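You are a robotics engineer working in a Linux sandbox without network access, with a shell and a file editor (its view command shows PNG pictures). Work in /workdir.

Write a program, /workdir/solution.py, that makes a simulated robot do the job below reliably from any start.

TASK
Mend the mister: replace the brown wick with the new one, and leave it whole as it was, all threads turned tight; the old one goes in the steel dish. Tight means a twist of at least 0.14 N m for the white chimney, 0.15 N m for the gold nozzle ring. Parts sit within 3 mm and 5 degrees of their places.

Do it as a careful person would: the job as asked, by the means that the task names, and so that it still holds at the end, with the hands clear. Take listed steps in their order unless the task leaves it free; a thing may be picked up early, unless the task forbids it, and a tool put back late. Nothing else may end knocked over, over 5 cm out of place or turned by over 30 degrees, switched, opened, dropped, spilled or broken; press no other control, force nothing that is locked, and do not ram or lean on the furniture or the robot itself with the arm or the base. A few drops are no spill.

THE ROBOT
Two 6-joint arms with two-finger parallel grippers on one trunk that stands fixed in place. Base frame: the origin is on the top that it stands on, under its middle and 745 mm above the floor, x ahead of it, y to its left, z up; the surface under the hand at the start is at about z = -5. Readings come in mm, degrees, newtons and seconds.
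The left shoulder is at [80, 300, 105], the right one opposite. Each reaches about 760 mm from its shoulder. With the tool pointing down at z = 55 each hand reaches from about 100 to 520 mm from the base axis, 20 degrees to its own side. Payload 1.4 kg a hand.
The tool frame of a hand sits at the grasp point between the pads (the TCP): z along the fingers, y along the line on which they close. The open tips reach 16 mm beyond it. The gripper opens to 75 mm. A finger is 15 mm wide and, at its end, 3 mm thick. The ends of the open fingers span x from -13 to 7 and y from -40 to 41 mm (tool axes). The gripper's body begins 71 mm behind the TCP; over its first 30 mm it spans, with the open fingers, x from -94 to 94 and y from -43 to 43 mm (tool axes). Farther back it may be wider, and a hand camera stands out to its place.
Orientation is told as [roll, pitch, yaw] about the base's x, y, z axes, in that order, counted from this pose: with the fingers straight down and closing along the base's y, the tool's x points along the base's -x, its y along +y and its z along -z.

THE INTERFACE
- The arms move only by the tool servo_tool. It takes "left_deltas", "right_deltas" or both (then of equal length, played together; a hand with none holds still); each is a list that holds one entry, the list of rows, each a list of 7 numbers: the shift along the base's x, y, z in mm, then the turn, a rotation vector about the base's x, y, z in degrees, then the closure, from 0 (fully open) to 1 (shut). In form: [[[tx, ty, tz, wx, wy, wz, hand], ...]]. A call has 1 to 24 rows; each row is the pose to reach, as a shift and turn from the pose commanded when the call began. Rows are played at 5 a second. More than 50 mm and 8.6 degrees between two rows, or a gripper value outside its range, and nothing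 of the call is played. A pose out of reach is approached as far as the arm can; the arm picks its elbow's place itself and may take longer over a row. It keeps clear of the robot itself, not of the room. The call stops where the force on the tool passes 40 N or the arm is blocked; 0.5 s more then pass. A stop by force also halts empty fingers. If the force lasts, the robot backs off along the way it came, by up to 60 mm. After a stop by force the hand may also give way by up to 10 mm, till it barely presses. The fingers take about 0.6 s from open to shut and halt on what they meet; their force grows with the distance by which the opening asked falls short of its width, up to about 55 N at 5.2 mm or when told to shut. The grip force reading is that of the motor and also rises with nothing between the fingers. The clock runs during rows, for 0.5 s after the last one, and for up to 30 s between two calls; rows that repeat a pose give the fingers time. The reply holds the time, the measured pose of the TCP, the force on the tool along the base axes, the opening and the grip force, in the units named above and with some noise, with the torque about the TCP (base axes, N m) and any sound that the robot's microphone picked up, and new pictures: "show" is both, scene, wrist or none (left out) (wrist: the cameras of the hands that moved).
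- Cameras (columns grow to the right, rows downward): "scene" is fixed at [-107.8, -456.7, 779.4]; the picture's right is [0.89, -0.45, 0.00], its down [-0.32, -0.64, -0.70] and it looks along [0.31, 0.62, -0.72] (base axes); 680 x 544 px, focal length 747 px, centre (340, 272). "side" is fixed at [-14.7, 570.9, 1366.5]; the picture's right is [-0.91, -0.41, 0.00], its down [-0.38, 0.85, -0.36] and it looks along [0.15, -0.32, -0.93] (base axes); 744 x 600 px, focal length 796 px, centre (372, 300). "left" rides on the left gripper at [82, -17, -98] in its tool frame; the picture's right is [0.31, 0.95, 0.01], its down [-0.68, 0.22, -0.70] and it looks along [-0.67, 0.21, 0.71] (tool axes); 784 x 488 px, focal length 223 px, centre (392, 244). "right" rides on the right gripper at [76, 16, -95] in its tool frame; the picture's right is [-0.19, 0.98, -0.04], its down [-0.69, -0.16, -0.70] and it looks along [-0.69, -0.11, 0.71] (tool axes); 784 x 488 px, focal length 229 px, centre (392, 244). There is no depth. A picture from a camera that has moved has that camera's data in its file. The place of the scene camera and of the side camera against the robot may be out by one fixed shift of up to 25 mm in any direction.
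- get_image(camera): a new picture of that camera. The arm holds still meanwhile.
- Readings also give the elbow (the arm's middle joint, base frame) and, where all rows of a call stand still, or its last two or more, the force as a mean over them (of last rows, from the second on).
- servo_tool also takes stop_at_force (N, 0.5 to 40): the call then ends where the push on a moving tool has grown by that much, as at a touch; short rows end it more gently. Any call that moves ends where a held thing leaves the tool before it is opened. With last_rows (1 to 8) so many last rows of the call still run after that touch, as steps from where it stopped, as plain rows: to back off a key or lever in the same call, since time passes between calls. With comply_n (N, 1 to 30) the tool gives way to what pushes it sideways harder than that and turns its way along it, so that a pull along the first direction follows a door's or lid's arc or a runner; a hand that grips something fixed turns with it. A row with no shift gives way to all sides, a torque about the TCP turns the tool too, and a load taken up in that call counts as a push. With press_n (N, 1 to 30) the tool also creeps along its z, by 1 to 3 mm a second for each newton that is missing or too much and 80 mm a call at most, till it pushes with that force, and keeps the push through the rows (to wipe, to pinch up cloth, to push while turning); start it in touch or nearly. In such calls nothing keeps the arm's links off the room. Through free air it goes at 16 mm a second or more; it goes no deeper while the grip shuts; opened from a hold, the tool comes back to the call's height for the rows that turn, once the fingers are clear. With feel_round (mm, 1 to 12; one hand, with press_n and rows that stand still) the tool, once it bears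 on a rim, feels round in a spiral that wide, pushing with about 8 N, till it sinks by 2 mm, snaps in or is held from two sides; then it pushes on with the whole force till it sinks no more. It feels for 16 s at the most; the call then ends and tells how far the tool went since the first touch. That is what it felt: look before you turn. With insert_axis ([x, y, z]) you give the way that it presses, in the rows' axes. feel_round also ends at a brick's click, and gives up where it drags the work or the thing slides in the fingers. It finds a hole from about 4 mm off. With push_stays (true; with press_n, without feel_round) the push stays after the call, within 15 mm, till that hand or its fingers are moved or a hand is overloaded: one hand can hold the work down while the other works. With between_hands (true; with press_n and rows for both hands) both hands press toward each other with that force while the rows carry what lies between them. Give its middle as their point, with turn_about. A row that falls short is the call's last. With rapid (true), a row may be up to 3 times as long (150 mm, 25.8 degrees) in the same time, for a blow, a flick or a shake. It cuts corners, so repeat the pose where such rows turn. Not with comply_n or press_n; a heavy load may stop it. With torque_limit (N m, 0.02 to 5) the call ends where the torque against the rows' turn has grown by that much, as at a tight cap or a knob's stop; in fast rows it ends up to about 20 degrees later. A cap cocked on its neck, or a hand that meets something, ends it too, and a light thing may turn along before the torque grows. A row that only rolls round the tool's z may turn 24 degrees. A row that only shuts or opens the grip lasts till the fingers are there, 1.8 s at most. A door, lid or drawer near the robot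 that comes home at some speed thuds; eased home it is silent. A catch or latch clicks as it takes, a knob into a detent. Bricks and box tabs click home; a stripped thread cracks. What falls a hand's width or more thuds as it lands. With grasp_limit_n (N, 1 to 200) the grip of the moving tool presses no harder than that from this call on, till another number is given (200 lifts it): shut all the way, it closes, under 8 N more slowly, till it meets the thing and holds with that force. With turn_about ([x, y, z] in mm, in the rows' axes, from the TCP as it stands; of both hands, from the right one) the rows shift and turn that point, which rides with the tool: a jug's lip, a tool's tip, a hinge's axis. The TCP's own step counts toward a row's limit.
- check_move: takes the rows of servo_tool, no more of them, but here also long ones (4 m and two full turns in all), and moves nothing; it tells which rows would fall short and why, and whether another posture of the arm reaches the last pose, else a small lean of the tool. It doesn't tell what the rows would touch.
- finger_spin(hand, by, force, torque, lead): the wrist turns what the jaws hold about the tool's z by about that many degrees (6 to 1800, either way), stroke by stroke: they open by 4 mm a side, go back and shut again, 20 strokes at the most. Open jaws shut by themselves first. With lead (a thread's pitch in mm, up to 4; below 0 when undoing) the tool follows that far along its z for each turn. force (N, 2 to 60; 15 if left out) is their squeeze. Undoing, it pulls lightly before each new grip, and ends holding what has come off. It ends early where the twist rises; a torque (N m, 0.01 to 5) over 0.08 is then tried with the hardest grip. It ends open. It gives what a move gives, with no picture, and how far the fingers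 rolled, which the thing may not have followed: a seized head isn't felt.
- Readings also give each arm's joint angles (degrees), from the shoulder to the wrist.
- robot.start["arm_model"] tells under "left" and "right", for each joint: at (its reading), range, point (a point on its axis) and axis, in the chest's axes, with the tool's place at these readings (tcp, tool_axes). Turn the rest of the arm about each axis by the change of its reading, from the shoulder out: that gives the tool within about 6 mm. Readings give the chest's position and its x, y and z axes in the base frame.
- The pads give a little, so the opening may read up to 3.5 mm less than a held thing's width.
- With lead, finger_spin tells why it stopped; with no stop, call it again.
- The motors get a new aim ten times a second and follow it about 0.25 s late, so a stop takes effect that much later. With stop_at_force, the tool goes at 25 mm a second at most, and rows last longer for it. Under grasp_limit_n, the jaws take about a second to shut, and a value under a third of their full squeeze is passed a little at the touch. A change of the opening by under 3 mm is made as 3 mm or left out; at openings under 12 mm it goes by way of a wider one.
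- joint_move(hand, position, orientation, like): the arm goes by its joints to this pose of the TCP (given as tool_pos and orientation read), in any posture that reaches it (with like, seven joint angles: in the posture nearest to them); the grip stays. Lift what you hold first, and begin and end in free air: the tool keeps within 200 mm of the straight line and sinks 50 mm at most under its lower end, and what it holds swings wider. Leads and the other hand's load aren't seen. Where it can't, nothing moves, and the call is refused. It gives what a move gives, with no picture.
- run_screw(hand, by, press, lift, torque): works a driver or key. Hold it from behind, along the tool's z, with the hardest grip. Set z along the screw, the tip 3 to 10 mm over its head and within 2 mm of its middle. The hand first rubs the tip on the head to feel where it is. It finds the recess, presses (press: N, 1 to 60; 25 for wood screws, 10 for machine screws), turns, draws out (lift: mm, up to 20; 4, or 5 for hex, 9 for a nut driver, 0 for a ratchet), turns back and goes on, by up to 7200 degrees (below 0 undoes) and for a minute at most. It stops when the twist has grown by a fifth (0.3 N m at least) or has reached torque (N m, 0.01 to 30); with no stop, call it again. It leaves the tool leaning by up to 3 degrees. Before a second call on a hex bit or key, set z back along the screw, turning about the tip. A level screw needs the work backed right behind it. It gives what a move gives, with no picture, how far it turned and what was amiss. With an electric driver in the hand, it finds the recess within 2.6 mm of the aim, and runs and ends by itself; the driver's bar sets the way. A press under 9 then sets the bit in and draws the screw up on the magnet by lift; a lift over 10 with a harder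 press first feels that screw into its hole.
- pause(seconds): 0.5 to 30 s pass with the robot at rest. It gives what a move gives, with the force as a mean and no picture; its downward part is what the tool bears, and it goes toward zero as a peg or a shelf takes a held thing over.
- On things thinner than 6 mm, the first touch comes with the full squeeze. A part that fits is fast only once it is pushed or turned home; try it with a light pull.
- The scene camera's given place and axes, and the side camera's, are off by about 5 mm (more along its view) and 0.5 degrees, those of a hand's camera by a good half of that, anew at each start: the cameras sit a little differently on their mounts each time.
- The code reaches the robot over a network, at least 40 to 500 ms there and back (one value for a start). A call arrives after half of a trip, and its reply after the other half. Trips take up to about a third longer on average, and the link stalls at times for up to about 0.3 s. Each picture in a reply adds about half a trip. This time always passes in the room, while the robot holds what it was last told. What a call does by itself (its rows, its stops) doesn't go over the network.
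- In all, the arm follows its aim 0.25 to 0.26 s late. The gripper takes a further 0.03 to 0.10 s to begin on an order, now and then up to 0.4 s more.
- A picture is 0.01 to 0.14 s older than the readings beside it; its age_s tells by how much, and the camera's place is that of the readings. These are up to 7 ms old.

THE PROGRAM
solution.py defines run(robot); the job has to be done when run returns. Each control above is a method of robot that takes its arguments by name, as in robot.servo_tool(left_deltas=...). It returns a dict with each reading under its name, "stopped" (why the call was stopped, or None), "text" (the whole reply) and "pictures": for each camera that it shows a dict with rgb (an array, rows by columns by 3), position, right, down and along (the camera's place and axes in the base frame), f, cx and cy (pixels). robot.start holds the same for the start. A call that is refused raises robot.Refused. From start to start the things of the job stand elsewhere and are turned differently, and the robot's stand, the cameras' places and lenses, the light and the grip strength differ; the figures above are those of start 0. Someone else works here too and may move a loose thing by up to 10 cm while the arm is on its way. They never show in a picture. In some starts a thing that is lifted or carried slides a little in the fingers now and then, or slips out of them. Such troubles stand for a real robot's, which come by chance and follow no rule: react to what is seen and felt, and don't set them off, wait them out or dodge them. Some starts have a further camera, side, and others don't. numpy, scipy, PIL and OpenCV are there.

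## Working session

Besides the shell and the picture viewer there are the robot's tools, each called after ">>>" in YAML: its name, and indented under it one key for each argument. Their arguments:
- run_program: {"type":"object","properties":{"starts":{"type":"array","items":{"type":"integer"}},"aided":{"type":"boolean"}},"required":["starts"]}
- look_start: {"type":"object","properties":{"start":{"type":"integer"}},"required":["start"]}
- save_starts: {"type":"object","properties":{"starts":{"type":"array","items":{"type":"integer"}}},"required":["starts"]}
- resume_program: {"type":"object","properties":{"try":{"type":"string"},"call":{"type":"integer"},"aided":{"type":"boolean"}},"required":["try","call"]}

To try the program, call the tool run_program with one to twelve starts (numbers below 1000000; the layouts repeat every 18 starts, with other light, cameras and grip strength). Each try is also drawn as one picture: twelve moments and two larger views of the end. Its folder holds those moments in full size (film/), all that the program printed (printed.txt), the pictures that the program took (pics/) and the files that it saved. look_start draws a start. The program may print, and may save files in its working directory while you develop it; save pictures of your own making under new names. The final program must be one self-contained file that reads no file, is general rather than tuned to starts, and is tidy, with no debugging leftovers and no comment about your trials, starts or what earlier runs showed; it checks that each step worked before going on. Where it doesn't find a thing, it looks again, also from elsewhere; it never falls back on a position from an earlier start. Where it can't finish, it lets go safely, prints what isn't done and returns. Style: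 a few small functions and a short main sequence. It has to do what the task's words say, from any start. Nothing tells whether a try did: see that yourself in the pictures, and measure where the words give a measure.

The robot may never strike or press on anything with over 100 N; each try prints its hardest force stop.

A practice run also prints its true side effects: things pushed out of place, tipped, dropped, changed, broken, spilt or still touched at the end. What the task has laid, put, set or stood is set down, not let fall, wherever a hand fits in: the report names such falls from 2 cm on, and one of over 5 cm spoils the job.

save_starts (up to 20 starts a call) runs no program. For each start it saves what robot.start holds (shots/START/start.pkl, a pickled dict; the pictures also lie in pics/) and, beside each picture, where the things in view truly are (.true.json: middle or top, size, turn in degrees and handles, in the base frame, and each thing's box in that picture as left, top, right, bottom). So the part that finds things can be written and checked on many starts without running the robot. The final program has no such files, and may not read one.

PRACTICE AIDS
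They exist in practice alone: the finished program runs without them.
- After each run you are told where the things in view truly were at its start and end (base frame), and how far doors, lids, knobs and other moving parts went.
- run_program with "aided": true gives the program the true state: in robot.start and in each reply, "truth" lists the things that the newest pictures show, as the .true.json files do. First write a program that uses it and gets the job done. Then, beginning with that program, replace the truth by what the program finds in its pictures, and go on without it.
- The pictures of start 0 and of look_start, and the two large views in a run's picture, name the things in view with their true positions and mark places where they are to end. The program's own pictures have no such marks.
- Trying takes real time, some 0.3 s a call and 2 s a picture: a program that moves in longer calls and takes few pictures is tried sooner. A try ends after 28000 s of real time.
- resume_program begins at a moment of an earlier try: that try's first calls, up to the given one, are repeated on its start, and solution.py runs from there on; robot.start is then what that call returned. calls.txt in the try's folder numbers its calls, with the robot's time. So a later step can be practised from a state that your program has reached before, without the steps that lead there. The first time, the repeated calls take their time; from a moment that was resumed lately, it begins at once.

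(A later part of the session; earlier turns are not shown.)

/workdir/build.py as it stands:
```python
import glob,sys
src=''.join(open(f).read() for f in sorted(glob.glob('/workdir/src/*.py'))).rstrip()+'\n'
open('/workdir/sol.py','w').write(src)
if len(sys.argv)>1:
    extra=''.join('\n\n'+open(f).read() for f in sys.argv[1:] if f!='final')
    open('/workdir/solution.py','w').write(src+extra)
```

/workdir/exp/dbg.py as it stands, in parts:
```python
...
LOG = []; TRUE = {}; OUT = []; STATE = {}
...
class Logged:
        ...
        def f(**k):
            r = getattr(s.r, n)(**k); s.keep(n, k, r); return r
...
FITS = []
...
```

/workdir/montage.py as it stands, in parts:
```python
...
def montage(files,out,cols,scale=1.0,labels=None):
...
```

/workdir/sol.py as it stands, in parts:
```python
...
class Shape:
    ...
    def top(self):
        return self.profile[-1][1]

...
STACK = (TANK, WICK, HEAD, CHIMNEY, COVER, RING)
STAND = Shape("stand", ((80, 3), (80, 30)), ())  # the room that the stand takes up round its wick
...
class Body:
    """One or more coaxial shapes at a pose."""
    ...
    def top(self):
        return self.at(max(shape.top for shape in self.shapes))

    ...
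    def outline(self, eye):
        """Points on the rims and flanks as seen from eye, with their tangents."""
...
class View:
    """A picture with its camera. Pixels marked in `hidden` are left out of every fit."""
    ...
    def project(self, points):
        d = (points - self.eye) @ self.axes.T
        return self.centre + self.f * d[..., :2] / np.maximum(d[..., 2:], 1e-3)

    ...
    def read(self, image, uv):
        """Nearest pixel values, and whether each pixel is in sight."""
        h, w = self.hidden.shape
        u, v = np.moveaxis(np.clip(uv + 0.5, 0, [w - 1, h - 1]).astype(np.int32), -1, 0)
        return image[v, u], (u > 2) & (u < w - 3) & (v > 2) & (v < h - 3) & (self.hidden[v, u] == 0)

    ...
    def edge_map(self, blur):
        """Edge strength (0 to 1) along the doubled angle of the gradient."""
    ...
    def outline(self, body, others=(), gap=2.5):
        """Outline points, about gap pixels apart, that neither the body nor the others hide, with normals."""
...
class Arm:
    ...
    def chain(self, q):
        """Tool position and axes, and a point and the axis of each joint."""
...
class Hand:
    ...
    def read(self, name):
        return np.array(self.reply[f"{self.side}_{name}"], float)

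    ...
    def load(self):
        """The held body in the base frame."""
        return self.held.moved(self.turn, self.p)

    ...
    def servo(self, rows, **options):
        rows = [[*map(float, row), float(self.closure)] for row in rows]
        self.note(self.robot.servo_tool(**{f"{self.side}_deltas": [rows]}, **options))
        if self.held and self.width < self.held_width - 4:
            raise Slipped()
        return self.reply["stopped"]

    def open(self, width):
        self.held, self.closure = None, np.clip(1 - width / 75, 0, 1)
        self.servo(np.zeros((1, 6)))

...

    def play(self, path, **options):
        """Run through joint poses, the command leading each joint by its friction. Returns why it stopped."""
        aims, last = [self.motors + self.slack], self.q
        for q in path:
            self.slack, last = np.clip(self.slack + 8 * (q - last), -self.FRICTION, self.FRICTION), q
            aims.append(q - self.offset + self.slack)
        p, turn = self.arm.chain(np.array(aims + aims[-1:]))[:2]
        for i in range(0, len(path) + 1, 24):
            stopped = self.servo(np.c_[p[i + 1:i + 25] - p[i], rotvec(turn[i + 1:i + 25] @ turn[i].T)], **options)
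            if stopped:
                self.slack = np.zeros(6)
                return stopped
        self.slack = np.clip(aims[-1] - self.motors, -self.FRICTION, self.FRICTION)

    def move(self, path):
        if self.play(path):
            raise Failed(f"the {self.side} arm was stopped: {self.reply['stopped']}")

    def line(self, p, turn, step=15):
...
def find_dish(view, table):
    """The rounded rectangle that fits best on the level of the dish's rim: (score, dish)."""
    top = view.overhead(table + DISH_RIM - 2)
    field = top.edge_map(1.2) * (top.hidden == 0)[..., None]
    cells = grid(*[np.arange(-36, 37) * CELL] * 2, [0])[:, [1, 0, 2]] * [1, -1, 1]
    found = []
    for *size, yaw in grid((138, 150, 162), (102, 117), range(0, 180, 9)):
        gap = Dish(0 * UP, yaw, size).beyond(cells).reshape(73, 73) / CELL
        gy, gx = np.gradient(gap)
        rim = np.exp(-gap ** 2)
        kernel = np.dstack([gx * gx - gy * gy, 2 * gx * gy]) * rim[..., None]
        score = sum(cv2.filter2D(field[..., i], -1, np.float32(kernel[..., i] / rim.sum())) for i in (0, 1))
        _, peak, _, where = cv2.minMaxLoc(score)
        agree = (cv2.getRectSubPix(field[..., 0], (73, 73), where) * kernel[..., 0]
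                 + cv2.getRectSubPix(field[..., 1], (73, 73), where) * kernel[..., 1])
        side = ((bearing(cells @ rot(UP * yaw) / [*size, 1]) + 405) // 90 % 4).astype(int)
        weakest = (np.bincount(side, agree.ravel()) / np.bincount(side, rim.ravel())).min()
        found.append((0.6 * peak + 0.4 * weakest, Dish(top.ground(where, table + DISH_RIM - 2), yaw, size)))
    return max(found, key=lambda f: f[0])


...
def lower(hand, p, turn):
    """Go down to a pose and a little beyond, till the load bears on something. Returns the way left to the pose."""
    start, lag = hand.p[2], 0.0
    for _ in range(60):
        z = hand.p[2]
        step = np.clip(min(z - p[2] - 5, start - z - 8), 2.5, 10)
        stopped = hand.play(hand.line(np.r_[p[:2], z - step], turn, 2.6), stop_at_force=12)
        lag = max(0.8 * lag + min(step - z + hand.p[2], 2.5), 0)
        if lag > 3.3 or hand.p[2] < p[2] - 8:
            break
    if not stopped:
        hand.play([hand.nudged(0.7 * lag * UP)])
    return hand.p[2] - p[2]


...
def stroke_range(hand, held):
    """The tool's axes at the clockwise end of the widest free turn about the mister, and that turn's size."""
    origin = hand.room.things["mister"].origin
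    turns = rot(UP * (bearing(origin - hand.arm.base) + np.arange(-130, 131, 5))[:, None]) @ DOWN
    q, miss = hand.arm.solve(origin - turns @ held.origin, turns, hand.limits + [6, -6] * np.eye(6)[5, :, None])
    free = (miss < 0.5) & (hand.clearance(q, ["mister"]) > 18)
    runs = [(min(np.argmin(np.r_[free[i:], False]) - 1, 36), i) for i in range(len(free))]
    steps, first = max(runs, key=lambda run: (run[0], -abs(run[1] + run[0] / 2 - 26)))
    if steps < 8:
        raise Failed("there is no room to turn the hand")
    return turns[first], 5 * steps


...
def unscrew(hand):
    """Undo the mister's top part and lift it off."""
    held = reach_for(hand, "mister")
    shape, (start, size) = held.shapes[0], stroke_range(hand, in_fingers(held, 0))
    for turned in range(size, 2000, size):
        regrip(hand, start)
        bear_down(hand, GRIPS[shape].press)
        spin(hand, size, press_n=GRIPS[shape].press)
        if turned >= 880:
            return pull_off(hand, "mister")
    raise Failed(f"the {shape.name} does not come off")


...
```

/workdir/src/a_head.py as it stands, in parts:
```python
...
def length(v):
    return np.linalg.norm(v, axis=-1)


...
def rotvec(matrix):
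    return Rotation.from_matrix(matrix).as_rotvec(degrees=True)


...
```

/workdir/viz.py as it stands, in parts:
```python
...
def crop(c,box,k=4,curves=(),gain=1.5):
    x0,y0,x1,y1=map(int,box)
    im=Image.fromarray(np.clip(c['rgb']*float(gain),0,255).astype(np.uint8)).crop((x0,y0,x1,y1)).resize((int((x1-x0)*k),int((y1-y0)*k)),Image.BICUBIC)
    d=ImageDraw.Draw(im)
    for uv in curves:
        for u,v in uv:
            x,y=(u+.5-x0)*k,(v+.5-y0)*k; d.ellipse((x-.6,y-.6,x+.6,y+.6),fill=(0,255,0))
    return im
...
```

>>> run_program:
  starts: [0]
  aided: true

```text
start 0: the program ran to its end; ended at 73 s after 22 calls; force stops 0; side effects: none; picture: runs/013_start0/film.png
truly, at the start (base frame, mm): mister tank middle [179.0, 45.0, 25.0], turned -55.0 degrees; new wick middle [131.0, -126.0, 36.0], turned 101.0 degrees; wooden cover middle [179.0, 45.0, 76.0], turned -55.0 degrees; white chimney middle [179.0, 45.0, 83.0], turned -55.0 degrees; gold nozzle ring middle [179.0, 45.0, 119.0], turned -55.0 degrees; mist dish top [289.0, 498.0, -1.0], turned -84.0 degrees; mister leaflet middle [515.0, 155.0, 128.0], turned -93.0 degrees; steel dish middle [289.0, 498.0, 6.0], turned -84.0 degrees; wick stand middle [112.0, -118.0, 11.0], turned -109.0 degrees
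truly, at the end (base frame, mm): mister tank middle [179.0, 45.0, 25.0], turned -55.0 degrees; new wick middle [131.0, -126.0, 36.0], turned 101.0 degrees; wooden cover middle [179.0, 45.0, 76.0], turned -55.0 degrees; white chimney middle [179.0, 45.0, 83.0], turned -55.0 degrees; gold nozzle ring middle [179.0, 45.0, 119.0], turned -55.0 degrees; mist dish top [289.0, 498.0, -1.0], turned -84.0 degrees; wick stand middle [112.0, -118.0, 11.0], turned -109.0 degrees
ile "solution.py", line 847, in find_dish
    agree = (cv2.getRectSubPix(field[..., 0], (73, 73), where) * kernel[..., 0]
             ~~~~~~~~~~~~~~~~~^^^^^^^^^^^^^^^^^^^^^^^^^^^^^^^^
cv2.error: OpenCV(4.12.0) /io/opencv/modules/imgproc/src/samplers.cpp:420: error: (-210:Unsupported format or combination of formats) Unsupported combination of input and output formats in function 'getRectSubPix'

 cpu 17 pics 9
```

```bash
cd /workdir && cat runs/013_start0/dbg.txt | head -30; python3 - <<'EOF'
def sub(f,a,b,n=1):
    s=open(f).read(); assert s.count(a)>=1,(f,a); open(f,'w').write(s.replace(a,b,n))
sub('src/f_find.py','field = top.edge_map(1.2) * (top.hidden == 0)[..., None]','field = np.float32(top.edge_map(1.2) * (top.hidden == 0)[..., None])')
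EOF
cat > dv.py <<'EOF'
"""Load a debug run: LOG, FITS; helpers to rebuild views and draw fits."""
from viz import *
from sol import *
import sys
SH={s.name:s for s in STACK+(STAND,)}
def unplain(x):
    if isinstance(x,(list,tuple)) and len(x)==5 and isinstance(x[0],str) and x[0]=='B': return Body(tuple(SH[n] for n in x[1]),*x[2:])
    if isinstance(x,(list,tuple)): return [unplain(y) for y in x]
    if isinstance(x,dict): return {a:unplain(b) for a,b in x.items()}
    return x
class Run:
    def __init__(s,run):
        import glob
        s.dir=run if '/' in run else glob.glob(f'/workdir/runs/{run}*')[0];s.LOG,F=pickle.load(open(s.dir+'/log.pkl','rb'));s.FITS=unplain(F)
    def pic(s,i,cam=None):
        P=s.LOG[i][2]['pictures'];c=dict(P[cam] if cam else list(P.values())[0]);c['rgb']=cv2.imdecode(c['png'],1);return c
    def view(s,i):
        F=[f for f in s.FITS if f[0]==i];v=View(s.pic(i))
        if F: v.eye,v.axes=F[0][1],F[0][2];v.hidden=cv2.imdecode(F[0][3],0)
        return v
    def truth(s,i): return {t['name']:t for t in s.LOG[i][2].get('truth',[])}
    def drawn(s,i,size=150,gain=1.5,last=2):
        c=s.pic(i);F=[f for f in s.FITS if f[0]==i]
        if not F: return Image.fromarray(c['rgb']).resize((2*size,int(2*size*.62)))
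        v=s.view(i);B={tuple(x.name for x in f[7][1].shapes):f[7][1] for f in F};B=list(B.values())
        uv=np.vstack([v.project(v.outline(b,[o for o in B if o is not b],5)[0]) for b in B]);uv=uv[v.read(v.hidden,uv)[1]]
        if len(uv)<3: return Image.fromarray(c['rgb']).resize((2*size,int(2*size*.62)))
        c0=(uv.min(0)+uv.max(0))/2;R=max(np.ptp(uv,axis=0).max()/2+8,45);return crop(c,(*(c0-R),*(c0+R)),size/R,[uv],gain)
if __name__=='__main__':
    r=Run(sys.argv[1]);full='f' in sys.argv[2:];I=[int(a) for a in sys.argv[2:] if a!='f']
    montage([Image.fromarray(np.clip(r.pic(i)['rgb']*1.4,0,255).astype(np.uint8)) if full else r.drawn(i) for i in I],'m1.png',min(len(I),2 if full else 5),0.75 if full and len(I)>1 else 1,I)
EOF
python3 build.py exp/dbg.py; python3 -c "
from dv import *
r=Run('013');
for i in [i for i,l in enumerate(r.LOG) if l[0]=='get_image']:
    s,d=find_dish(r.view(i),-5);print(i,round(s,2),d)
"
```

```text
   2     7    find_leaflet 0.80 [538. 158.  -5.] 267 T[515. 155. 128.] t0 y-93.0
   2     7 meet_mister [208.9  61.2 -14.6]
   4    17    fit_offsets 1 0.91 off [-1.  -0.  -0.2  0.9  2.3 -0.4] at [190.1  52.6  25. ] s 1.015 misfit 0.0 T[179.  45.  25.] t0 y-55.0 s 1.000
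   6    24    fit_offsets 2 0.90 off [-1.1  0.4  0.4 -0.3  1.5 -0.2] at [187.7  49.4  26.4] s 0.996 misfit 0.3 T[179.  45.  25.] t0 y-55.0 s 1.000
   8    30    fit_offsets 3 0.89 off [-1.3  0.  -0.1  0.3  0.7 -2. ] at [183.8  49.8  30.3] s 0.995 misfit 0.6 T[179.  45.  25.] t0 y-55.0 s 1.000
  11    41    fit_offsets 4 0.86 off [-1.2  0.1 -0.4  0.6  0.8 -1.8] at [184.1  49.8  30.9] s 0.996 misfit 1.3 T[179.  45.  25.] t0 y-55.0 s 1.000
  13    46    fit_offsets 5 0.83 off [-1.2  0.7 -1.   1.   1.  -1.7] at [185.   49.6  30.9] s 0.996 misfit 1.1 T[179.  45.  25.] t0 y-55.0 s 1.000
  16    56    fit_offsets 6 0.84 off [-1.2  0.5 -0.9  0.9  1.  -1.4] at [185.1  49.5  31.1] s 0.995 misfit 1.3 T[179.  45.  25.] t0 y-55.0 s 1.000
  18    60    find_leaflet 1.02 [514. 164.   1.] -90 T[515. 155. 128.] t0 y-93.0
  18    60 meet_stand [ 115.5 -109.5   11. ]
  20    66    fit_thing wick stand r90 0.95 moved 31.3 at [ 143.9 -122.6   42.3] T[ 131. -126.   36.] t0 y101.0
  22    72    fit_thing wick stand r0 0.98 moved 4.0 at [ 140.4 -124.1   43.5] T[ 131. -126.   36.] t0 y101.0
  22    72 EXC spots += propose(view)
             ~~~~~~~^^^^^^
  File "solution.py", line 1047, in <lambda>
    search("dish", hand, views, lambda view: [(score, dish.centre) for score, dish in [find_dish(view, room.table)] if score > 0.25],
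                                                                                       ~~~~~~~~~^^^^^^^^^^^^^^^^^^
  File "solution.py", line 1449, in find_dish
    def find_dish(v, t): r = _fd(v, t); STATE['dish'] = r; return r
                             ~~~^^^^^^
  File "solution.py", line 847, in find_dish
    agree = (cv2.getRectSubPix(field[..., 0], (73, 73), where) * kernel[..., 0]
             ~~~~~~~~~~~~~~~~~^^^^^^^^^^^^^^^^^^^^^^^^^^^^^^^^
cv2.error: OpenCV(4.12.0) /io/opencv/modules/imgproc/src/samplers.cpp:420: error: (-210:Unsupported format or combination of formats) Unsupported combination of input and output formats in function 'getRectSubPix'


4 0.45 Dish(centre=array([496.5, -19.5,  16. ]), yaw=np.int64(171), size=[np.int64(162), np.int64(102)])
6 0.35 Dish(centre=array([ 46.5, 511.5,  16. ]), yaw=np.int64(108), size=[np.int64(150), np.int64(117)])
8 0.37 Dish(centre=array([154.5,  31.5,  16. ]), yaw=np.int64(63), size=[np.int64(150), np.int64(117)])
11 0.45 Dish(centre=array([ 262.5, -622.5,   16. ]), yaw=np.int64(171), size=[np.int64(138), np.int64(102)])
13 0.66 Dish(centre=array([280.5, 499.5,  16. ]), yaw=np.int64(99), size=[np.int64(162), np.int64(102)])
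16 0.33 Dish(centre=array([235.5,  88.5,  16. ]), yaw=np.int64(27), size=[np.int64(138), np.int64(117)])
18 0.71 Dish(centre=array([268.5, 463.5,  16. ]), yaw=np.int64(99), size=[np.int64(162), np.int64(102)])
20 0.42 Dish(centre=array([ 4.5,  7.5, 16. ]), yaw=np.int64(90), size=[np.int64(138), np.int64(102)])
22 0.3 Dish(centre=array([ -28.5, -265.5,   16. ]), yaw=np.int64(81), size=[np.int64(150), np.int64(102)])
```

>>> run_program:
  starts: [0]
  aided: true

```text
start 0: the program ran to its end; ended at 306 s after 130 calls; force stops 0; side effects: none; picture: runs/014_start0/film.png
truly, at the start (base frame, mm): mister tank middle [179.0, 45.0, 25.0], turned -55.0 degrees; new wick middle [131.0, -126.0, 36.0], turned 101.0 degrees; wooden cover middle [179.0, 45.0, 76.0], turned -55.0 degrees; white chimney middle [179.0, 45.0, 83.0], turned -55.0 degrees; gold nozzle ring middle [179.0, 45.0, 119.0], turned -55.0 degrees; mist dish top [289.0, 498.0, -1.0], turned -84.0 degrees; mister leaflet middle [515.0, 155.0, 128.0], turned -93.0 degrees; steel dish middle [289.0, 498.0, 6.0], turned -84.0 degrees; wick stand middle [112.0, -118.0, 11.0], turned -109.0 degrees
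truly, at the end (base frame, mm): mister tank middle [179.0, 45.0, 25.0], turned -55.0 degrees; new wick middle [131.0, -126.0, 36.0], turned 101.0 degrees; wooden cover middle [269.0, 278.0, 32.0], turned 71.0 degrees; white chimney middle [179.0, 45.0, 84.0], turned 127.0 degrees; gold nozzle ring middle [279.0, 145.0, 2.0], turned 77.0 degrees; mist dish top [289.0, 498.0, -1.0], turned -84.0 degrees; wick stand middle [112.0, -118.0, 11.0], turned -109.0 degrees; mister leaflet middle [515.0, 155.0, 128.0], turned -93.0 degrees
~~~~~~~^^^^^^^^^^^^^^^^^^^^^^^^^^^^^^^^^^^^^^^^^^^^^^
  File "solution.py", line 1419, in f
    r = getattr(s.r, n)(**k); s.keep(n, k, r); return r
           ~~~~~~~~~~~~^^
Refused: row 1 steps farther than a row can; nothing moved
 cpu 48 pics 22
```

```bash
cd /workdir && tail -n +9 runs/014_start0/dbg.txt | cut -c1-260 | head -70
```

```text
  17    52    find_leaflet 0.86 [514.  170.    1.1] -93 T[515. 155. 128.] t0 y-93.0 old
  17    52 meet_stand [ 115.5 -106.5   11.1]
  19    59    fit_thing wick stand r90 0.97 moved 30.1 at [ 138.8 -125.5   42.3] T[ 131. -126.   36.] t0 y101.0
  21    65    fit_thing wick stand r0 0.95 moved 2.6 at [ 141.4 -125.7   42.9] T[ 131. -126.   36.] t0 y101.0
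  23    95    meet_dish True at [301.5 517.5  22.1]: 0.66 [280.5 502.5  22.1] 99 [162 102] T[289. 498.   6.] t0 y-84.0
  23    95 take_off nozzle ring ==========
  26   102    fit_thing mister r0 0.87 moved 2.1 at [187.2  49.9  31.7] T[179.  45.  25.] t0 y-55.0
  30   108    reach_for q [63. 11. 90. 79. 90.  2.] tilt 0 gap 85
  30   108    stroke_range 180
  36   116    fit_thing mister r0 0.84 moved 1.6 at [187.   48.4  31.9] T[179.  45.  25.] t0 y-55.0
  38   120    clasp True F[ 0.2  1.8 -0.4] Tz-0.03 w28.6 miss [0.3 0.2 0.5]
  40   127    spin 180 12 F[ 2.6  0.1 12.9] Tz-0.09 w28.1 tip [185.2  48.8 121.7]
  46   138    fit_thing mister r0 0.88 moved 1.7 at [185.4  48.   31.6] T[179.  45.  25.] t0 y-55.0
  48   141    clasp True F[-0.9  1.3 -0.1] Tz0.04 w27.6 miss [ 0.5 -0.1  0.3]
  50   148    spin 180 12 F[ 3.3  2.7 15.5] Tz-0.06 w27.6 tip [186.6  49.2 121.4]
  55   158    fit_thing mister r0 0.89 moved 1.5 at [186.7  48.4  32.3] T[179.  45.  25.] t0 y-55.0
  60   166    clasp True F[0.3 0.1 0.3] Tz-0.05 w27.8 miss [-0.4  0.4  0.5]
  62   173    spin 180 12 F[ 1.9  1.3 11.6] Tz-0.03 w27.8 tip [185.4  48.8 121.9]
  67   182    fit_thing mister r0 0.72 moved 1.9 at [184.9  47.9  32.8] T[179.  45.  25.] t0 y-55.0
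  69   186    clasp True F[-1.5  2.2 -0.9] Tz0.02 w27.6 miss [-0.3 -0.6  0.7]
  71   193    spin 180 12 F[ 4.3  2.  15. ] Tz-0.05 w27.6 tip [186.5  49.1 123.6]
  76   203    fit_thing mister r0 0.77 moved 1.2 at [185.8  47.4  32.2] T[179.  45.  25.] t0 y-55.0
  79   208    clasp True F[ 0.6 -2.2  2.7] Tz0.01 w27.6 miss [-0.1  0.5 -0.8]
  81   215    spin 180 12 F[ 3.9  2.  13.6] Tz-0.07 w27.6 tip [186.9  50.  121.3]
  84   222    fit_held nozzle ring [0.99, 1.0] tool [2.  0.2 9.4] ax [-1.6  0.2] world [287.5 148.5  38.9] T[281. 142.  36.] t1 y78.0
  91   232    lower 1.5(1.4)+1 -1.0(1.1)+0 -3.1(0.5)+5 -3.5(0.3)+11 -4.0(0.8)+19 -3.5(0.6)+10
  93   236 take_off cover ==========
  96   240    fit_thing mister r0 0.87 moved 2.2 at [185.8  49.5  31.6] T[179.  45.  25.] t0 y-55.0
  98   244    reach_for q [ 64. -13. 118.  50.  92.   4.] tilt 25 gap 74
  99   244    fit_thing mister r0 0.82 moved 2.6 at [185.6  47.   32.6] T[179.  45.  25.] t0 y-55.0
 102   249    clasp True F[0.1 3.2 0.7] Tz-0.03 w32.2 miss [ 0.2 -0.6 -0.8]
 105   260    fit_held cover [0.9, 0.91] tool [10.4  0.1 37.8] ax [-24.5   0. ] world [268.9 282.9  69.4] T[268. 274.  65.] t1 y71.0
 111   271    lower 2.3(1.3)+0 -1.0(1.9)+1 -1.1(1.7)+4 -1.9(1.3)+11 -0.7(0.9)+0
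 113   274 take_off chimney ==========
 116   280    fit_thing mister r0 0.84 moved 3.3 at [185.6  49.   30. ] T[179.  45.  25.] t0 y-55.0
 117   283    reach_for q [ 62.  12. 102.  65.  90.  11.] tilt 0 gap 75
 117   283    stroke_range 180
 122   291    fit_thing mister r0 0.79 moved 2.7 at [185.6  46.5  30.9] T[179.  45.  25.] t0 y-55.0
 125   296    clasp True F[-1.9  1.9 -0.3] Tz-0.12 w36.0 miss [-0.6  0.1 -0.2]
 127   303    spin 180 16 F[ 2.   1.6 16.8] Tz-0.09 w35.8 tip [186.   48.5  64. ]
 129   305 EXC and.p + hand.turn @ TIP - turns @ TIP, turns, hand.limits, hand.q)[0], **options)
           ~~~~~~~~~^^^^^^^^^^^^^^^^^^^^^^^^^^^^^^^^^^^^^^^^^^^^^^^^^^^^^^^^^^^^^^^^^^^^^^^^^^^^^^^^^^^^^^^^^^^^^^^^^^
  File "solution.py", line 651, in play
    stopped = self.servo(np.c_[p[i + 1:i + 25] - p[i], rotvec(turn[i + 1:i + 25] @ turn[i].T)], **options)
  File "solution.py", line 630, in servo
    self.note(self.robot.servo_tool(**{f"{self.side}_deltas": [rows]}, **options))
              ~~~~~~~~~~~~~~~~~~~~~^^^^^^^^^^^^^^^^^^^^^^^^^^^^^^^^^^^^^^^^^^^^^^
  File "solution.py", line 1419, in f
    r = getattr(s.r, n)(**k); s.keep(n, k, r); return r
           ~~~~~~~~~~~~^^
Refused: row 1 steps farther than a row can; nothing moved
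```

```bash
cd /workdir && cat > ed.py <<'EOF'
def sub(f,a,b,n=1):
    import glob
    f=glob.glob(f'/workdir/src/{f}*')[0] if len(f)==1 else f
    s=open(f).read(); assert s.count(a)>=1,(f,a); open(f,'w').write(s.replace(a,b,n))
def between(f,a,b,new):
    import glob
    f=glob.glob(f'/workdir/src/{f}*')[0] if len(f)==1 else f
    s=open(f).read(); i=s.index(a); j=s.index(b,i+1) if b else len(s); open(f,'w').write(s[:i]+new+s[j:])
EOF
python3 - <<'EOF'
from ed import *
between('e','    def play(','    def move(','''    def play(self, path, **options):
        """Run through joint poses, the command leading each joint by its friction. Returns why it stopped."""
        aims, last = [self.motors + self.slack], self.q
        for q in path:
            self.slack, last = np.clip(self.slack + 8 * (q - last), -self.FRICTION, self.FRICTION), q
            aims.append(q - self.offset + self.slack)
        p, turn = self.arm.chain(np.array(aims))[:2]
        steps = np.maximum(length(np.diff(p, axis=0)) / 42, length(rotvec(turn[1:] @ turn[:-1].transpose(0, 2, 1))) / 8.2)
        rows = [row for a, b, n in zip(aims, aims[1:], steps) for row in np.linspace(a, b, 2 + int(n))[1:]]
        p, turn = self.arm.chain(np.array(aims[:1] + rows + aims[-1:]))[:2]
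        for i in range(0, len(rows), 24):
            stopped = self.servo(np.c_[p[i + 1:i + 25] - p[i], rotvec(turn[i + 1:i + 25] @ turn[i].T)], **options)
            if stopped:
                self.slack = np.zeros(6)
                return stopped
        self.slack = np.clip(aims[-1] - self.motors, -self.FRICTION, self.FRICTION)

''')
sub('g','''- 1, 36), i)''','''- 1, 35), i)''')
sub('g','''        if lag > 3.3 or hand.p[2] < p[2] - 8:''','''        if lag > 3.3 or lag > 1.5 and hand.read("ft_force")[2] > free + 7 or hand.p[2] < p[2] - 8:''')
sub('g','''    start, lag = hand.p[2], 0.0''','''    start, free, lag = hand.p[2], hand.read("ft_force")[2], 0.0''')
sub('g','turned >= 880','turned >= 870')
EOF
python3 build.py exp/dbg.py
```

```text
(no output)
```

>>> run_program:
  starts: [0,1,4]
  aided: true

```text
start 0: the program ran to its end; ended at 849 s after 435 calls; force stops 0; side effects: none; picture: runs/015_start0/film.png
truly, at the start (base frame, mm): mister tank middle [179.0, 45.0, 25.0], turned -55.0 degrees; new wick middle [131.0, -126.0, 36.0], turned 101.0 degrees; wooden cover middle [179.0, 45.0, 76.0], turned -55.0 degrees; white chimney middle [179.0, 45.0, 83.0], turned -55.0 degrees; gold nozzle ring middle [179.0, 45.0, 119.0], turned -55.0 degrees; mist dish top [289.0, 498.0, -1.0], turned -84.0 degrees; mister leaflet middle [515.0, 155.0, 128.0], turned -93.0 degrees; steel dish middle [289.0, 498.0, 6.0], turned -84.0 degrees; wick stand middle [112.0, -118.0, 11.0], turned -109.0 degrees
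truly, at the end (base frame, mm): mister tank middle [178.0, 46.0, 25.0], turned -52.0 degrees; new wick middle [178.0, 46.0, 39.0], turned 121.0 degrees; wooden cover middle [328.0, 26.0, 32.0], turned 31.0 degrees; white chimney middle [178.0, 46.0, 83.0], turned 91.0 degrees; gold nozzle ring middle [281.0, 144.0, 2.0], turned 70.0 degrees; brown wick middle [294.0, 502.0, 4.0], turned 18.0 degrees; mist dish top [289.0, 500.0, -1.0], turned -84.0 degrees; wick stand middle [112.0, -118.0, 11.0], turned -109.0 degrees; mister leaflet middle [515.0, 155.0, 128.0], turned -93.0 degrees
^^^
  File "solution.py", line 743, in travel
    self.move(path)
    ~~~~~~~~~^^^^^^
  File "solution.py", line 661, in move
    if self.play(path):
       ~~~~~~~~~^^^^^^
  File "solution.py", line 654, in play
    stopped = self.servo(np.c_[p[i + 1:i + 25] - p[i], rotvec(turn[i + 1:i + 25] @ turn[i].T)], **options)
  File "solution.py", line 632, in servo
    raise Slipped()
<run_path>.Slipped
 cpu 68 pics 57

start 1: the program ran to its end; ended at 1015 s after 555 calls; force stops 0; side effects: none; picture: runs/015_start1/film.png
truly, at the start (base frame, mm): mister tank middle [295.0, 314.0, 31.0], turned -177.0 degrees; new wick middle [-22.0, 198.0, 44.0], turned 163.0 degrees; wooden cover middle [295.0, 314.0, 89.0], turned -178.0 degrees; white chimney middle [295.0, 314.0, 97.0], turned -177.0 degrees; gold nozzle ring middle [295.0, 314.0, 138.0], turned -177.0 degrees; mist dish top [574.0, 295.0, 0.0], turned -151.0 degrees; mister leaflet middle [351.0, -59.0, 129.0], turned -151.0 degrees; steel dish middle [574.0, 295.0, 7.0], turned -151.0 degrees
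truly, at the end (base frame, mm): mister tank middle [293.0, 315.0, 31.0], turned -175.0 degrees; new wick middle [293.0, 316.0, 47.0], turned -136.0 degrees; wooden cover middle [294.0, 316.0, 89.0], turned -174.0 degrees; white chimney middle [293.0, 315.0, 97.0], turned 12.0 degrees; gold nozzle ring middle [293.0, 315.0, 138.0], turned 110.0 degrees; brown wick middle [577.0, 283.0, 6.0], turned 139.0 degrees; mist dish top [576.0, 296.0, 0.0], turned -151.0 degrees; mister leaflet middle [351.0, -59.0, 129.0], turned -151.0 degrees; steel dish middle [576.0, 296.0, 7.0], turned -151.0 degrees
 555  1015 END cpu 77 pics 73

start 4: the program ran to its end; ended at 444 s after 225 calls; force stops 0; side effects: mist wick old is still touched; picture: runs/015_start4/film.png
truly, at the start (base frame, mm): mister tank middle [140.0, -49.0, 30.0], turned -86.0 degrees; new wick middle [213.0, -210.0, 43.0], turned -36.0 degrees; wooden cover middle [140.0, -49.0, 86.0], turned -86.0 degrees; white chimney middle [140.0, -49.0, 93.0], turned -86.0 degrees; gold nozzle ring middle [140.0, -49.0, 132.0], turned -86.0 degrees; mist dish top [184.0, 400.0, 2.0], turned -99.0 degrees; mister leaflet middle [487.0, 91.0, 130.0], turned -101.0 degrees; wick stand middle [198.0, -227.0, 15.0], turned -95.0 degrees; steel dish middle [184.0, 400.0, 8.0], turned -99.0 degrees
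truly, at the end (base frame, mm): mister tank middle [140.0, -50.0, 30.0], turned -87.0 degrees; new wick middle [213.0, -210.0, 43.0], turned -36.0 degrees; black mist head middle [395.0, -208.0, 10.0], turned 173.0 degrees; wooden cover middle [168.0, 104.0, 38.0], turned -116.0 degrees; white chimney middle [258.0, -60.0, 40.0], turned -64.0 degrees; gold nozzle ring middle [260.0, 29.0, 5.0], turned 40.0 degrees; brown wick middle [206.0, 263.0, 142.0], turned -163.0 degrees; mist dish top [184.0, 400.0, 2.0], turned -99.0 degrees; mister leaflet middle [487.0, 91.0, 130.0], turned -101.0 degrees; steel dish middle [184.0, 400.0, 8.0], turned -99.0 degrees
 "solution.py", line 1373, in take_off
    lay_in_dish(hand)
    ~~~~~~~~~~~^^^^^^
  File "solution.py", line 1277, in lay_in_dish
    p, turn, _ = ways[hand.travel([way[2] for way in ways])]
                      ~~~~~~~~~~~^^^^^^^^^^^^^^^^^^^^^^^^^^
  File "solution.py", line 745, in travel
    raise Failed(f"the {self.side} arm has no free way")
<run_path>.Failed: the right arm has no free way
 cpu 62 pics 36
```

```bash
cd /workdir && grep -v "fit_thing mister r0 0\.[789].* moved [012]\.\|stroke_range\|spin 1[78]\|clasp True.*miss \[.\?.\?0\.. *-\?0\.. *-\?0\..\]" runs/015_start0/dbg.txt | sed -n '14,200p' | cut -c1-250 | grep -v "^ *File\|~~~" | head -90
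```

```text
  24   104 take_off nozzle ring ==========
  30   117    reach_for q [64. 11. 89. 79. 90. -6.] tilt 0 gap 80
  90   236    fit_held nozzle ring [0.99, 1.0] tool [ 1.8  0.2 10.7] ax [-2.3  0. ] world [282.6 148.1  34.3] T[277. 142.  32.] t1 y69.0
  99   250    lower 6.2(1.9)-1 3.1(0.8)+0 0.1(1.6)+0 -2.3(2.0)+2 -4.6(1.3)+8 -5.3(0.9)+14 -4.8(1.3)+8
 101   255 take_off cover ==========
 109   268    reach_for q [ 64. -13. 118.  50.  92.   3.] tilt 25 gap 75
 114   281    fit_held cover [0.92, 0.92] tool [11.4  0.  38.7] ax [-24.6   0.1] world [268.6 285.4  68. ] T[267. 278.  65.] t0 y71.0
 121   293    lower 3.7(1.4)+0 1.5(0.8)+0 -1.3(1.3)+1 -2.7(0.6)+10 -3.4(0.7)+16 -2.6(0.7)+8
 123   297 take_off chimney ==========
 129   309    reach_for q [ 62.  12. 102.  66.  90.  12.] tilt 0 gap 74
 159   366    fit_thing mister r0 0.69 moved 1.9 at [185.4  45.6  30.3] T[179.  44.  25.] t0 y-53.0
 173   392    fit_thing mister r0 0.69 moved 3.5 at [184.5  45.6  33.6] T[179.  44.  25.] t0 y-53.0
 187   419    fit_thing mister r0 0.66 moved 2.2 at [185.1  45.7  35.7] T[179.  44.  25.] t0 y-53.0
 197   441    fit_held chimney [0.78, 0.82] tool [-0.1  0.1 -9.7] ax [-3.2 -0. ] world [195.4 175.7  68.2] T[190. 171.  64.] t3 y50.0
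 202   449       ! stopped in row 3 (left hand): the force on the tool changed by as much as was asked; the commanded pose now lies on the row's line, as far along as the tool got | 
 203   451       ! stopped in row 3 (left hand): the force on the tool changed by as much as was asked; the commanded pose now lies on the row's line, as far along as the tool got | 
 203   451    lower 5.9(0.4)+1 1.4(0.9)+1 -2.2(1.7)+7 -2.0(1.7)+5 -2.0(1.5)+4
 205   455 take_off mist head ==========
 208   459    fit_thing mister r0 0.80 moved 5.5 at [185.6  46.4  30.3] T[179.  44.  25.] t0 y-53.0
 211   464    reach_for q [ 63.  13. 101.  66.  90.   3.] tilt 0 gap 79
 215   470    clasp True F[ 0.4 -2.2  0.2] Tz-0.01 w24.7 miss [-1.1  0.2 -0.3]
 218   475    fit_held mist head [0.98, 0.86] tool [-1.9  0.   8. ] ax [-0.4  0. ] world [315.8  59.9  46.2] T[309.  53.  43.] t1 y-42.0
 224   484    lower 0.4(1.0)+0 -3.3(0.4)+8 -4.4(0.7)+13 -4.9(0.8)+18 -4.4(0.8)+11
 226   487 take_off wick ==========
 232   497    reach_for q [ 65. -16. 132.  35.  93.   4.] tilt 30 gap 62
 240   508    clasp True F[ 0.3 -0.2  1.6] Tz-0.01 w8.4 miss [ 0.5 -1.5  0.2]
 243   517    meet_dish True at [280.5 505.5  21.8]: 0.71 [277.5 502.5  21.8] 99 [162 102] T[289. 498.   6.] t0 y-84.0
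 244   517    fit_held wick [1.0, 1.0] tool [10.9  0.3 33.7] ax [-28.8   0.4] world [243.2 387.8 105.3] T[244. 381. 103.] t37 y-6.0
 246   525    meet_dish True at [277.5 502.5  21.8]: 0.41 [286.5 511.5  21.8] 99 [150 102] T[289. 498.   6.] t0 y-84.0
 255   540    lower 0.5(1.3)+0 -1.0(0.6)+1 -2.9(3.0)-0 -5.4(1.7)+1 -6.4(1.3)+3 -7.1(1.9)+4 -6.6(1.9)+1
 257   544 fit wick ==========
 262   554    fit_thing wick stand r0 0.96 moved 4.0 at [ 141.4 -127.8   44. ] T[ 131. -126.   36.] t0 y101.0
 264   558    reach_for q [79. 17. 97. 35. 90. -0.] tilt 30 gap 42
 265   558    fit_thing wick stand r0 0.99 moved 0.9 at [ 142.  -127.4   44.6] T[ 131. -126.   36.] t0 y101.0
 272   569    clasp True F[-0.4 -0.8  0.5] Tz0.03 w8.6 miss [ 1.  -0.9  0.3]
 277   580    fit_held wick [1.0, 1.0] tool [11.9 -0.3 34. ] ax [-29.2   0.7] world [186.6  51.5 109.6] T[178.  48. 105.] t1 y121.0
 282   586    fit_held wick [1.0, 1.0] tool [12.  -0.2 34. ] ax [-29.2   0.7] world [185.2  47.9 102.5] T[178.  46.  97.] t2 y121.0
 297   608    lower 49.7(0.9)+1 46.3(0.6)+1 43.7(0.2)+2 40.5(0.3)+1 35.8(0.4)+1 27.8(1.3)+1 17.4(0.4)+1 5.9(0.9)+1 1.6(0.1)+1 -0.6(0.9)+5 -1.1(1.8)+14 -0.6(1.8)+5
 299   612 fit mist head ==========
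 303   617    fit_thing mist head r0 0.94 moved 1.2 at [314.   59.4   8.9] T[308.  54.   6.] t0 y-43.0
 307   623    reach_for q [44. 30. 91. 58. 90. -6.] tilt 0 gap 36
 308   623    fit_thing mist head r0 0.97 moved 1.1 at [314.3  59.9   9.7] T[308.  54.   6.] t0 y-43.0
 320   643    fit_held mist head [0.97, 0.93] tool [-0.1 -0.   9.5] ax [-0.2 -0.2] world [183.8  44.7 104.2] T[177.  41.  99.] t1 y-63.0
 323   647    fit_held mist head [0.98, 0.98] tool [-0.3 -0.   9.7] ax [-0.2 -0.3] world [184.9  46.3  95.6] T[178.  43.  90.] t1 y-62.0
 332   660    lower 17.1(1.0)+0 14.1(1.2)+0 9.9(0.5)+0 5.8(0.3)+1 1.2(0.9)+1 -0.2(0.8)+8 -0.6(0.8)+12 -0.0(0.8)+3
 334   664 fit chimney ==========
 338   668    fit_thing chimney r0 0.89 moved 1.1 at [193.1 182.   37.6] T[190. 179.  34.] t0 y49.0
 341   673    reach_for q [ 47.  -9. 135.  53.  90. -23.] tilt 0 gap 16
 342   673    fit_thing chimney r0 0.82 moved 1.7 at [194.4 181.4  36.9] T[190. 179.  34.] t0 y49.0
 354   690    fit_held chimney [0.87, 0.88] tool [-0.7  0.3 -8.6] ax [-1.   0.8] world [185.7  42.6 137.7] T[178.  39. 134.] t1 y48.0
 359   697    fit_held chimney [0.89, 0.89] tool [-0.7  0.3 -8.5] ax [-1.   0.7] world [185.4  48.  130.2] T[177.  45. 126.] t1 y49.0
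 370   714    lower 30.4(1.7)-0 27.5(0.6)+0 24.2(0.9)+1 20.6(1.0)-1 15.5(0.5)+0 4.8(0.3)+1 1.3(1.6)+7 0.7(1.0)+10 1.2(1.3)+6
 375   721    fit_thing mister r0 0.65 moved 1.5 at [187.   47.6  29.8] T[179.  45.  25.] t0 y-53.0
 379   734    spin -175 16 F[-3.9 -0.2 15.6] Tz0.04 w36.5 tip [186.   46.5  60.5]
 384   745    fit_thing mister r0 0.67 moved 1.6 at [185.4  47.3  29.9] T[179.  45.  25.] t0 y-53.0
 386   748    clasp True F[3.4 0.3 2. ] Tz-0.08 w36.5 miss [-1.  0. -0.]
 388   756    spin -175 16 F[-1.5 -0.5 16.8] Tz0.05 w36.5 tip [186.6  47.4  59.9]
 393   766    fit_thing mister r0 0.65 moved 0.8 at [186.2  47.6  29.8] T[179.  45.  25.] t0 y-52.0
 400   783    spin -175 16 F[-3.2 -0.2 14.3] Tz0.10 w36.0 tip [186.3  47.   60.7]
 411   808       ! stopped in row 21 (left hand): the torque grew by the amount asked; the commanded pose is now the measured one | 
 411   808    spin -175 16 F[0.5 3.  0.8] Tz-0.03 w36.0 tip [184.8  48.2  64.1]
 419   823    spin -6 21 F[ 0.2  4.  18.5] Tz0.27 w36.0 tip [183.4  48.   62.3]
 420   824    spin -6 21 F[ 2.8  3.9 20.1] Tz0.81 w36.0 tip [183.3  47.7  62.1]
 422   828 fit cover ==========
 426   834    fit_thing cover r0 0.81 moved 2.5 at [268.2 286.3  34.9] T[268. 278.  32.] t0 y71.0
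 428   837    reach_for q [ 14. -16. 129.  64. 115.  83.] tilt 25 gap 46
 429   837    fit_thing cover r0 0.87 moved 1.9 at [268.3 284.4  34.8] T[268. 278.  32.] t0 y71.0
 435   849       ! stopped in row 11 (left hand): the held thing left the tool; the commanded pose is now the measured one | 
 435   849 EXC t(hand, shape)
    r = f(*a, **k)
    put_on(worker)
    find_thing(hand, "mister")
    view = hand.look_at(body.middle, 60, distance, used, [name])
    self.travel(q[np.argsort(cost)])
    self.move(path)
    if self.play(path):
    stopped = self.servo(np.c_[p[i + 1:i + 25] - p[i], rotvec(turn[i + 1:i + 25] @ turn[i].T)], **options)
    raise Slipped()
<run_path>.Slipped
```

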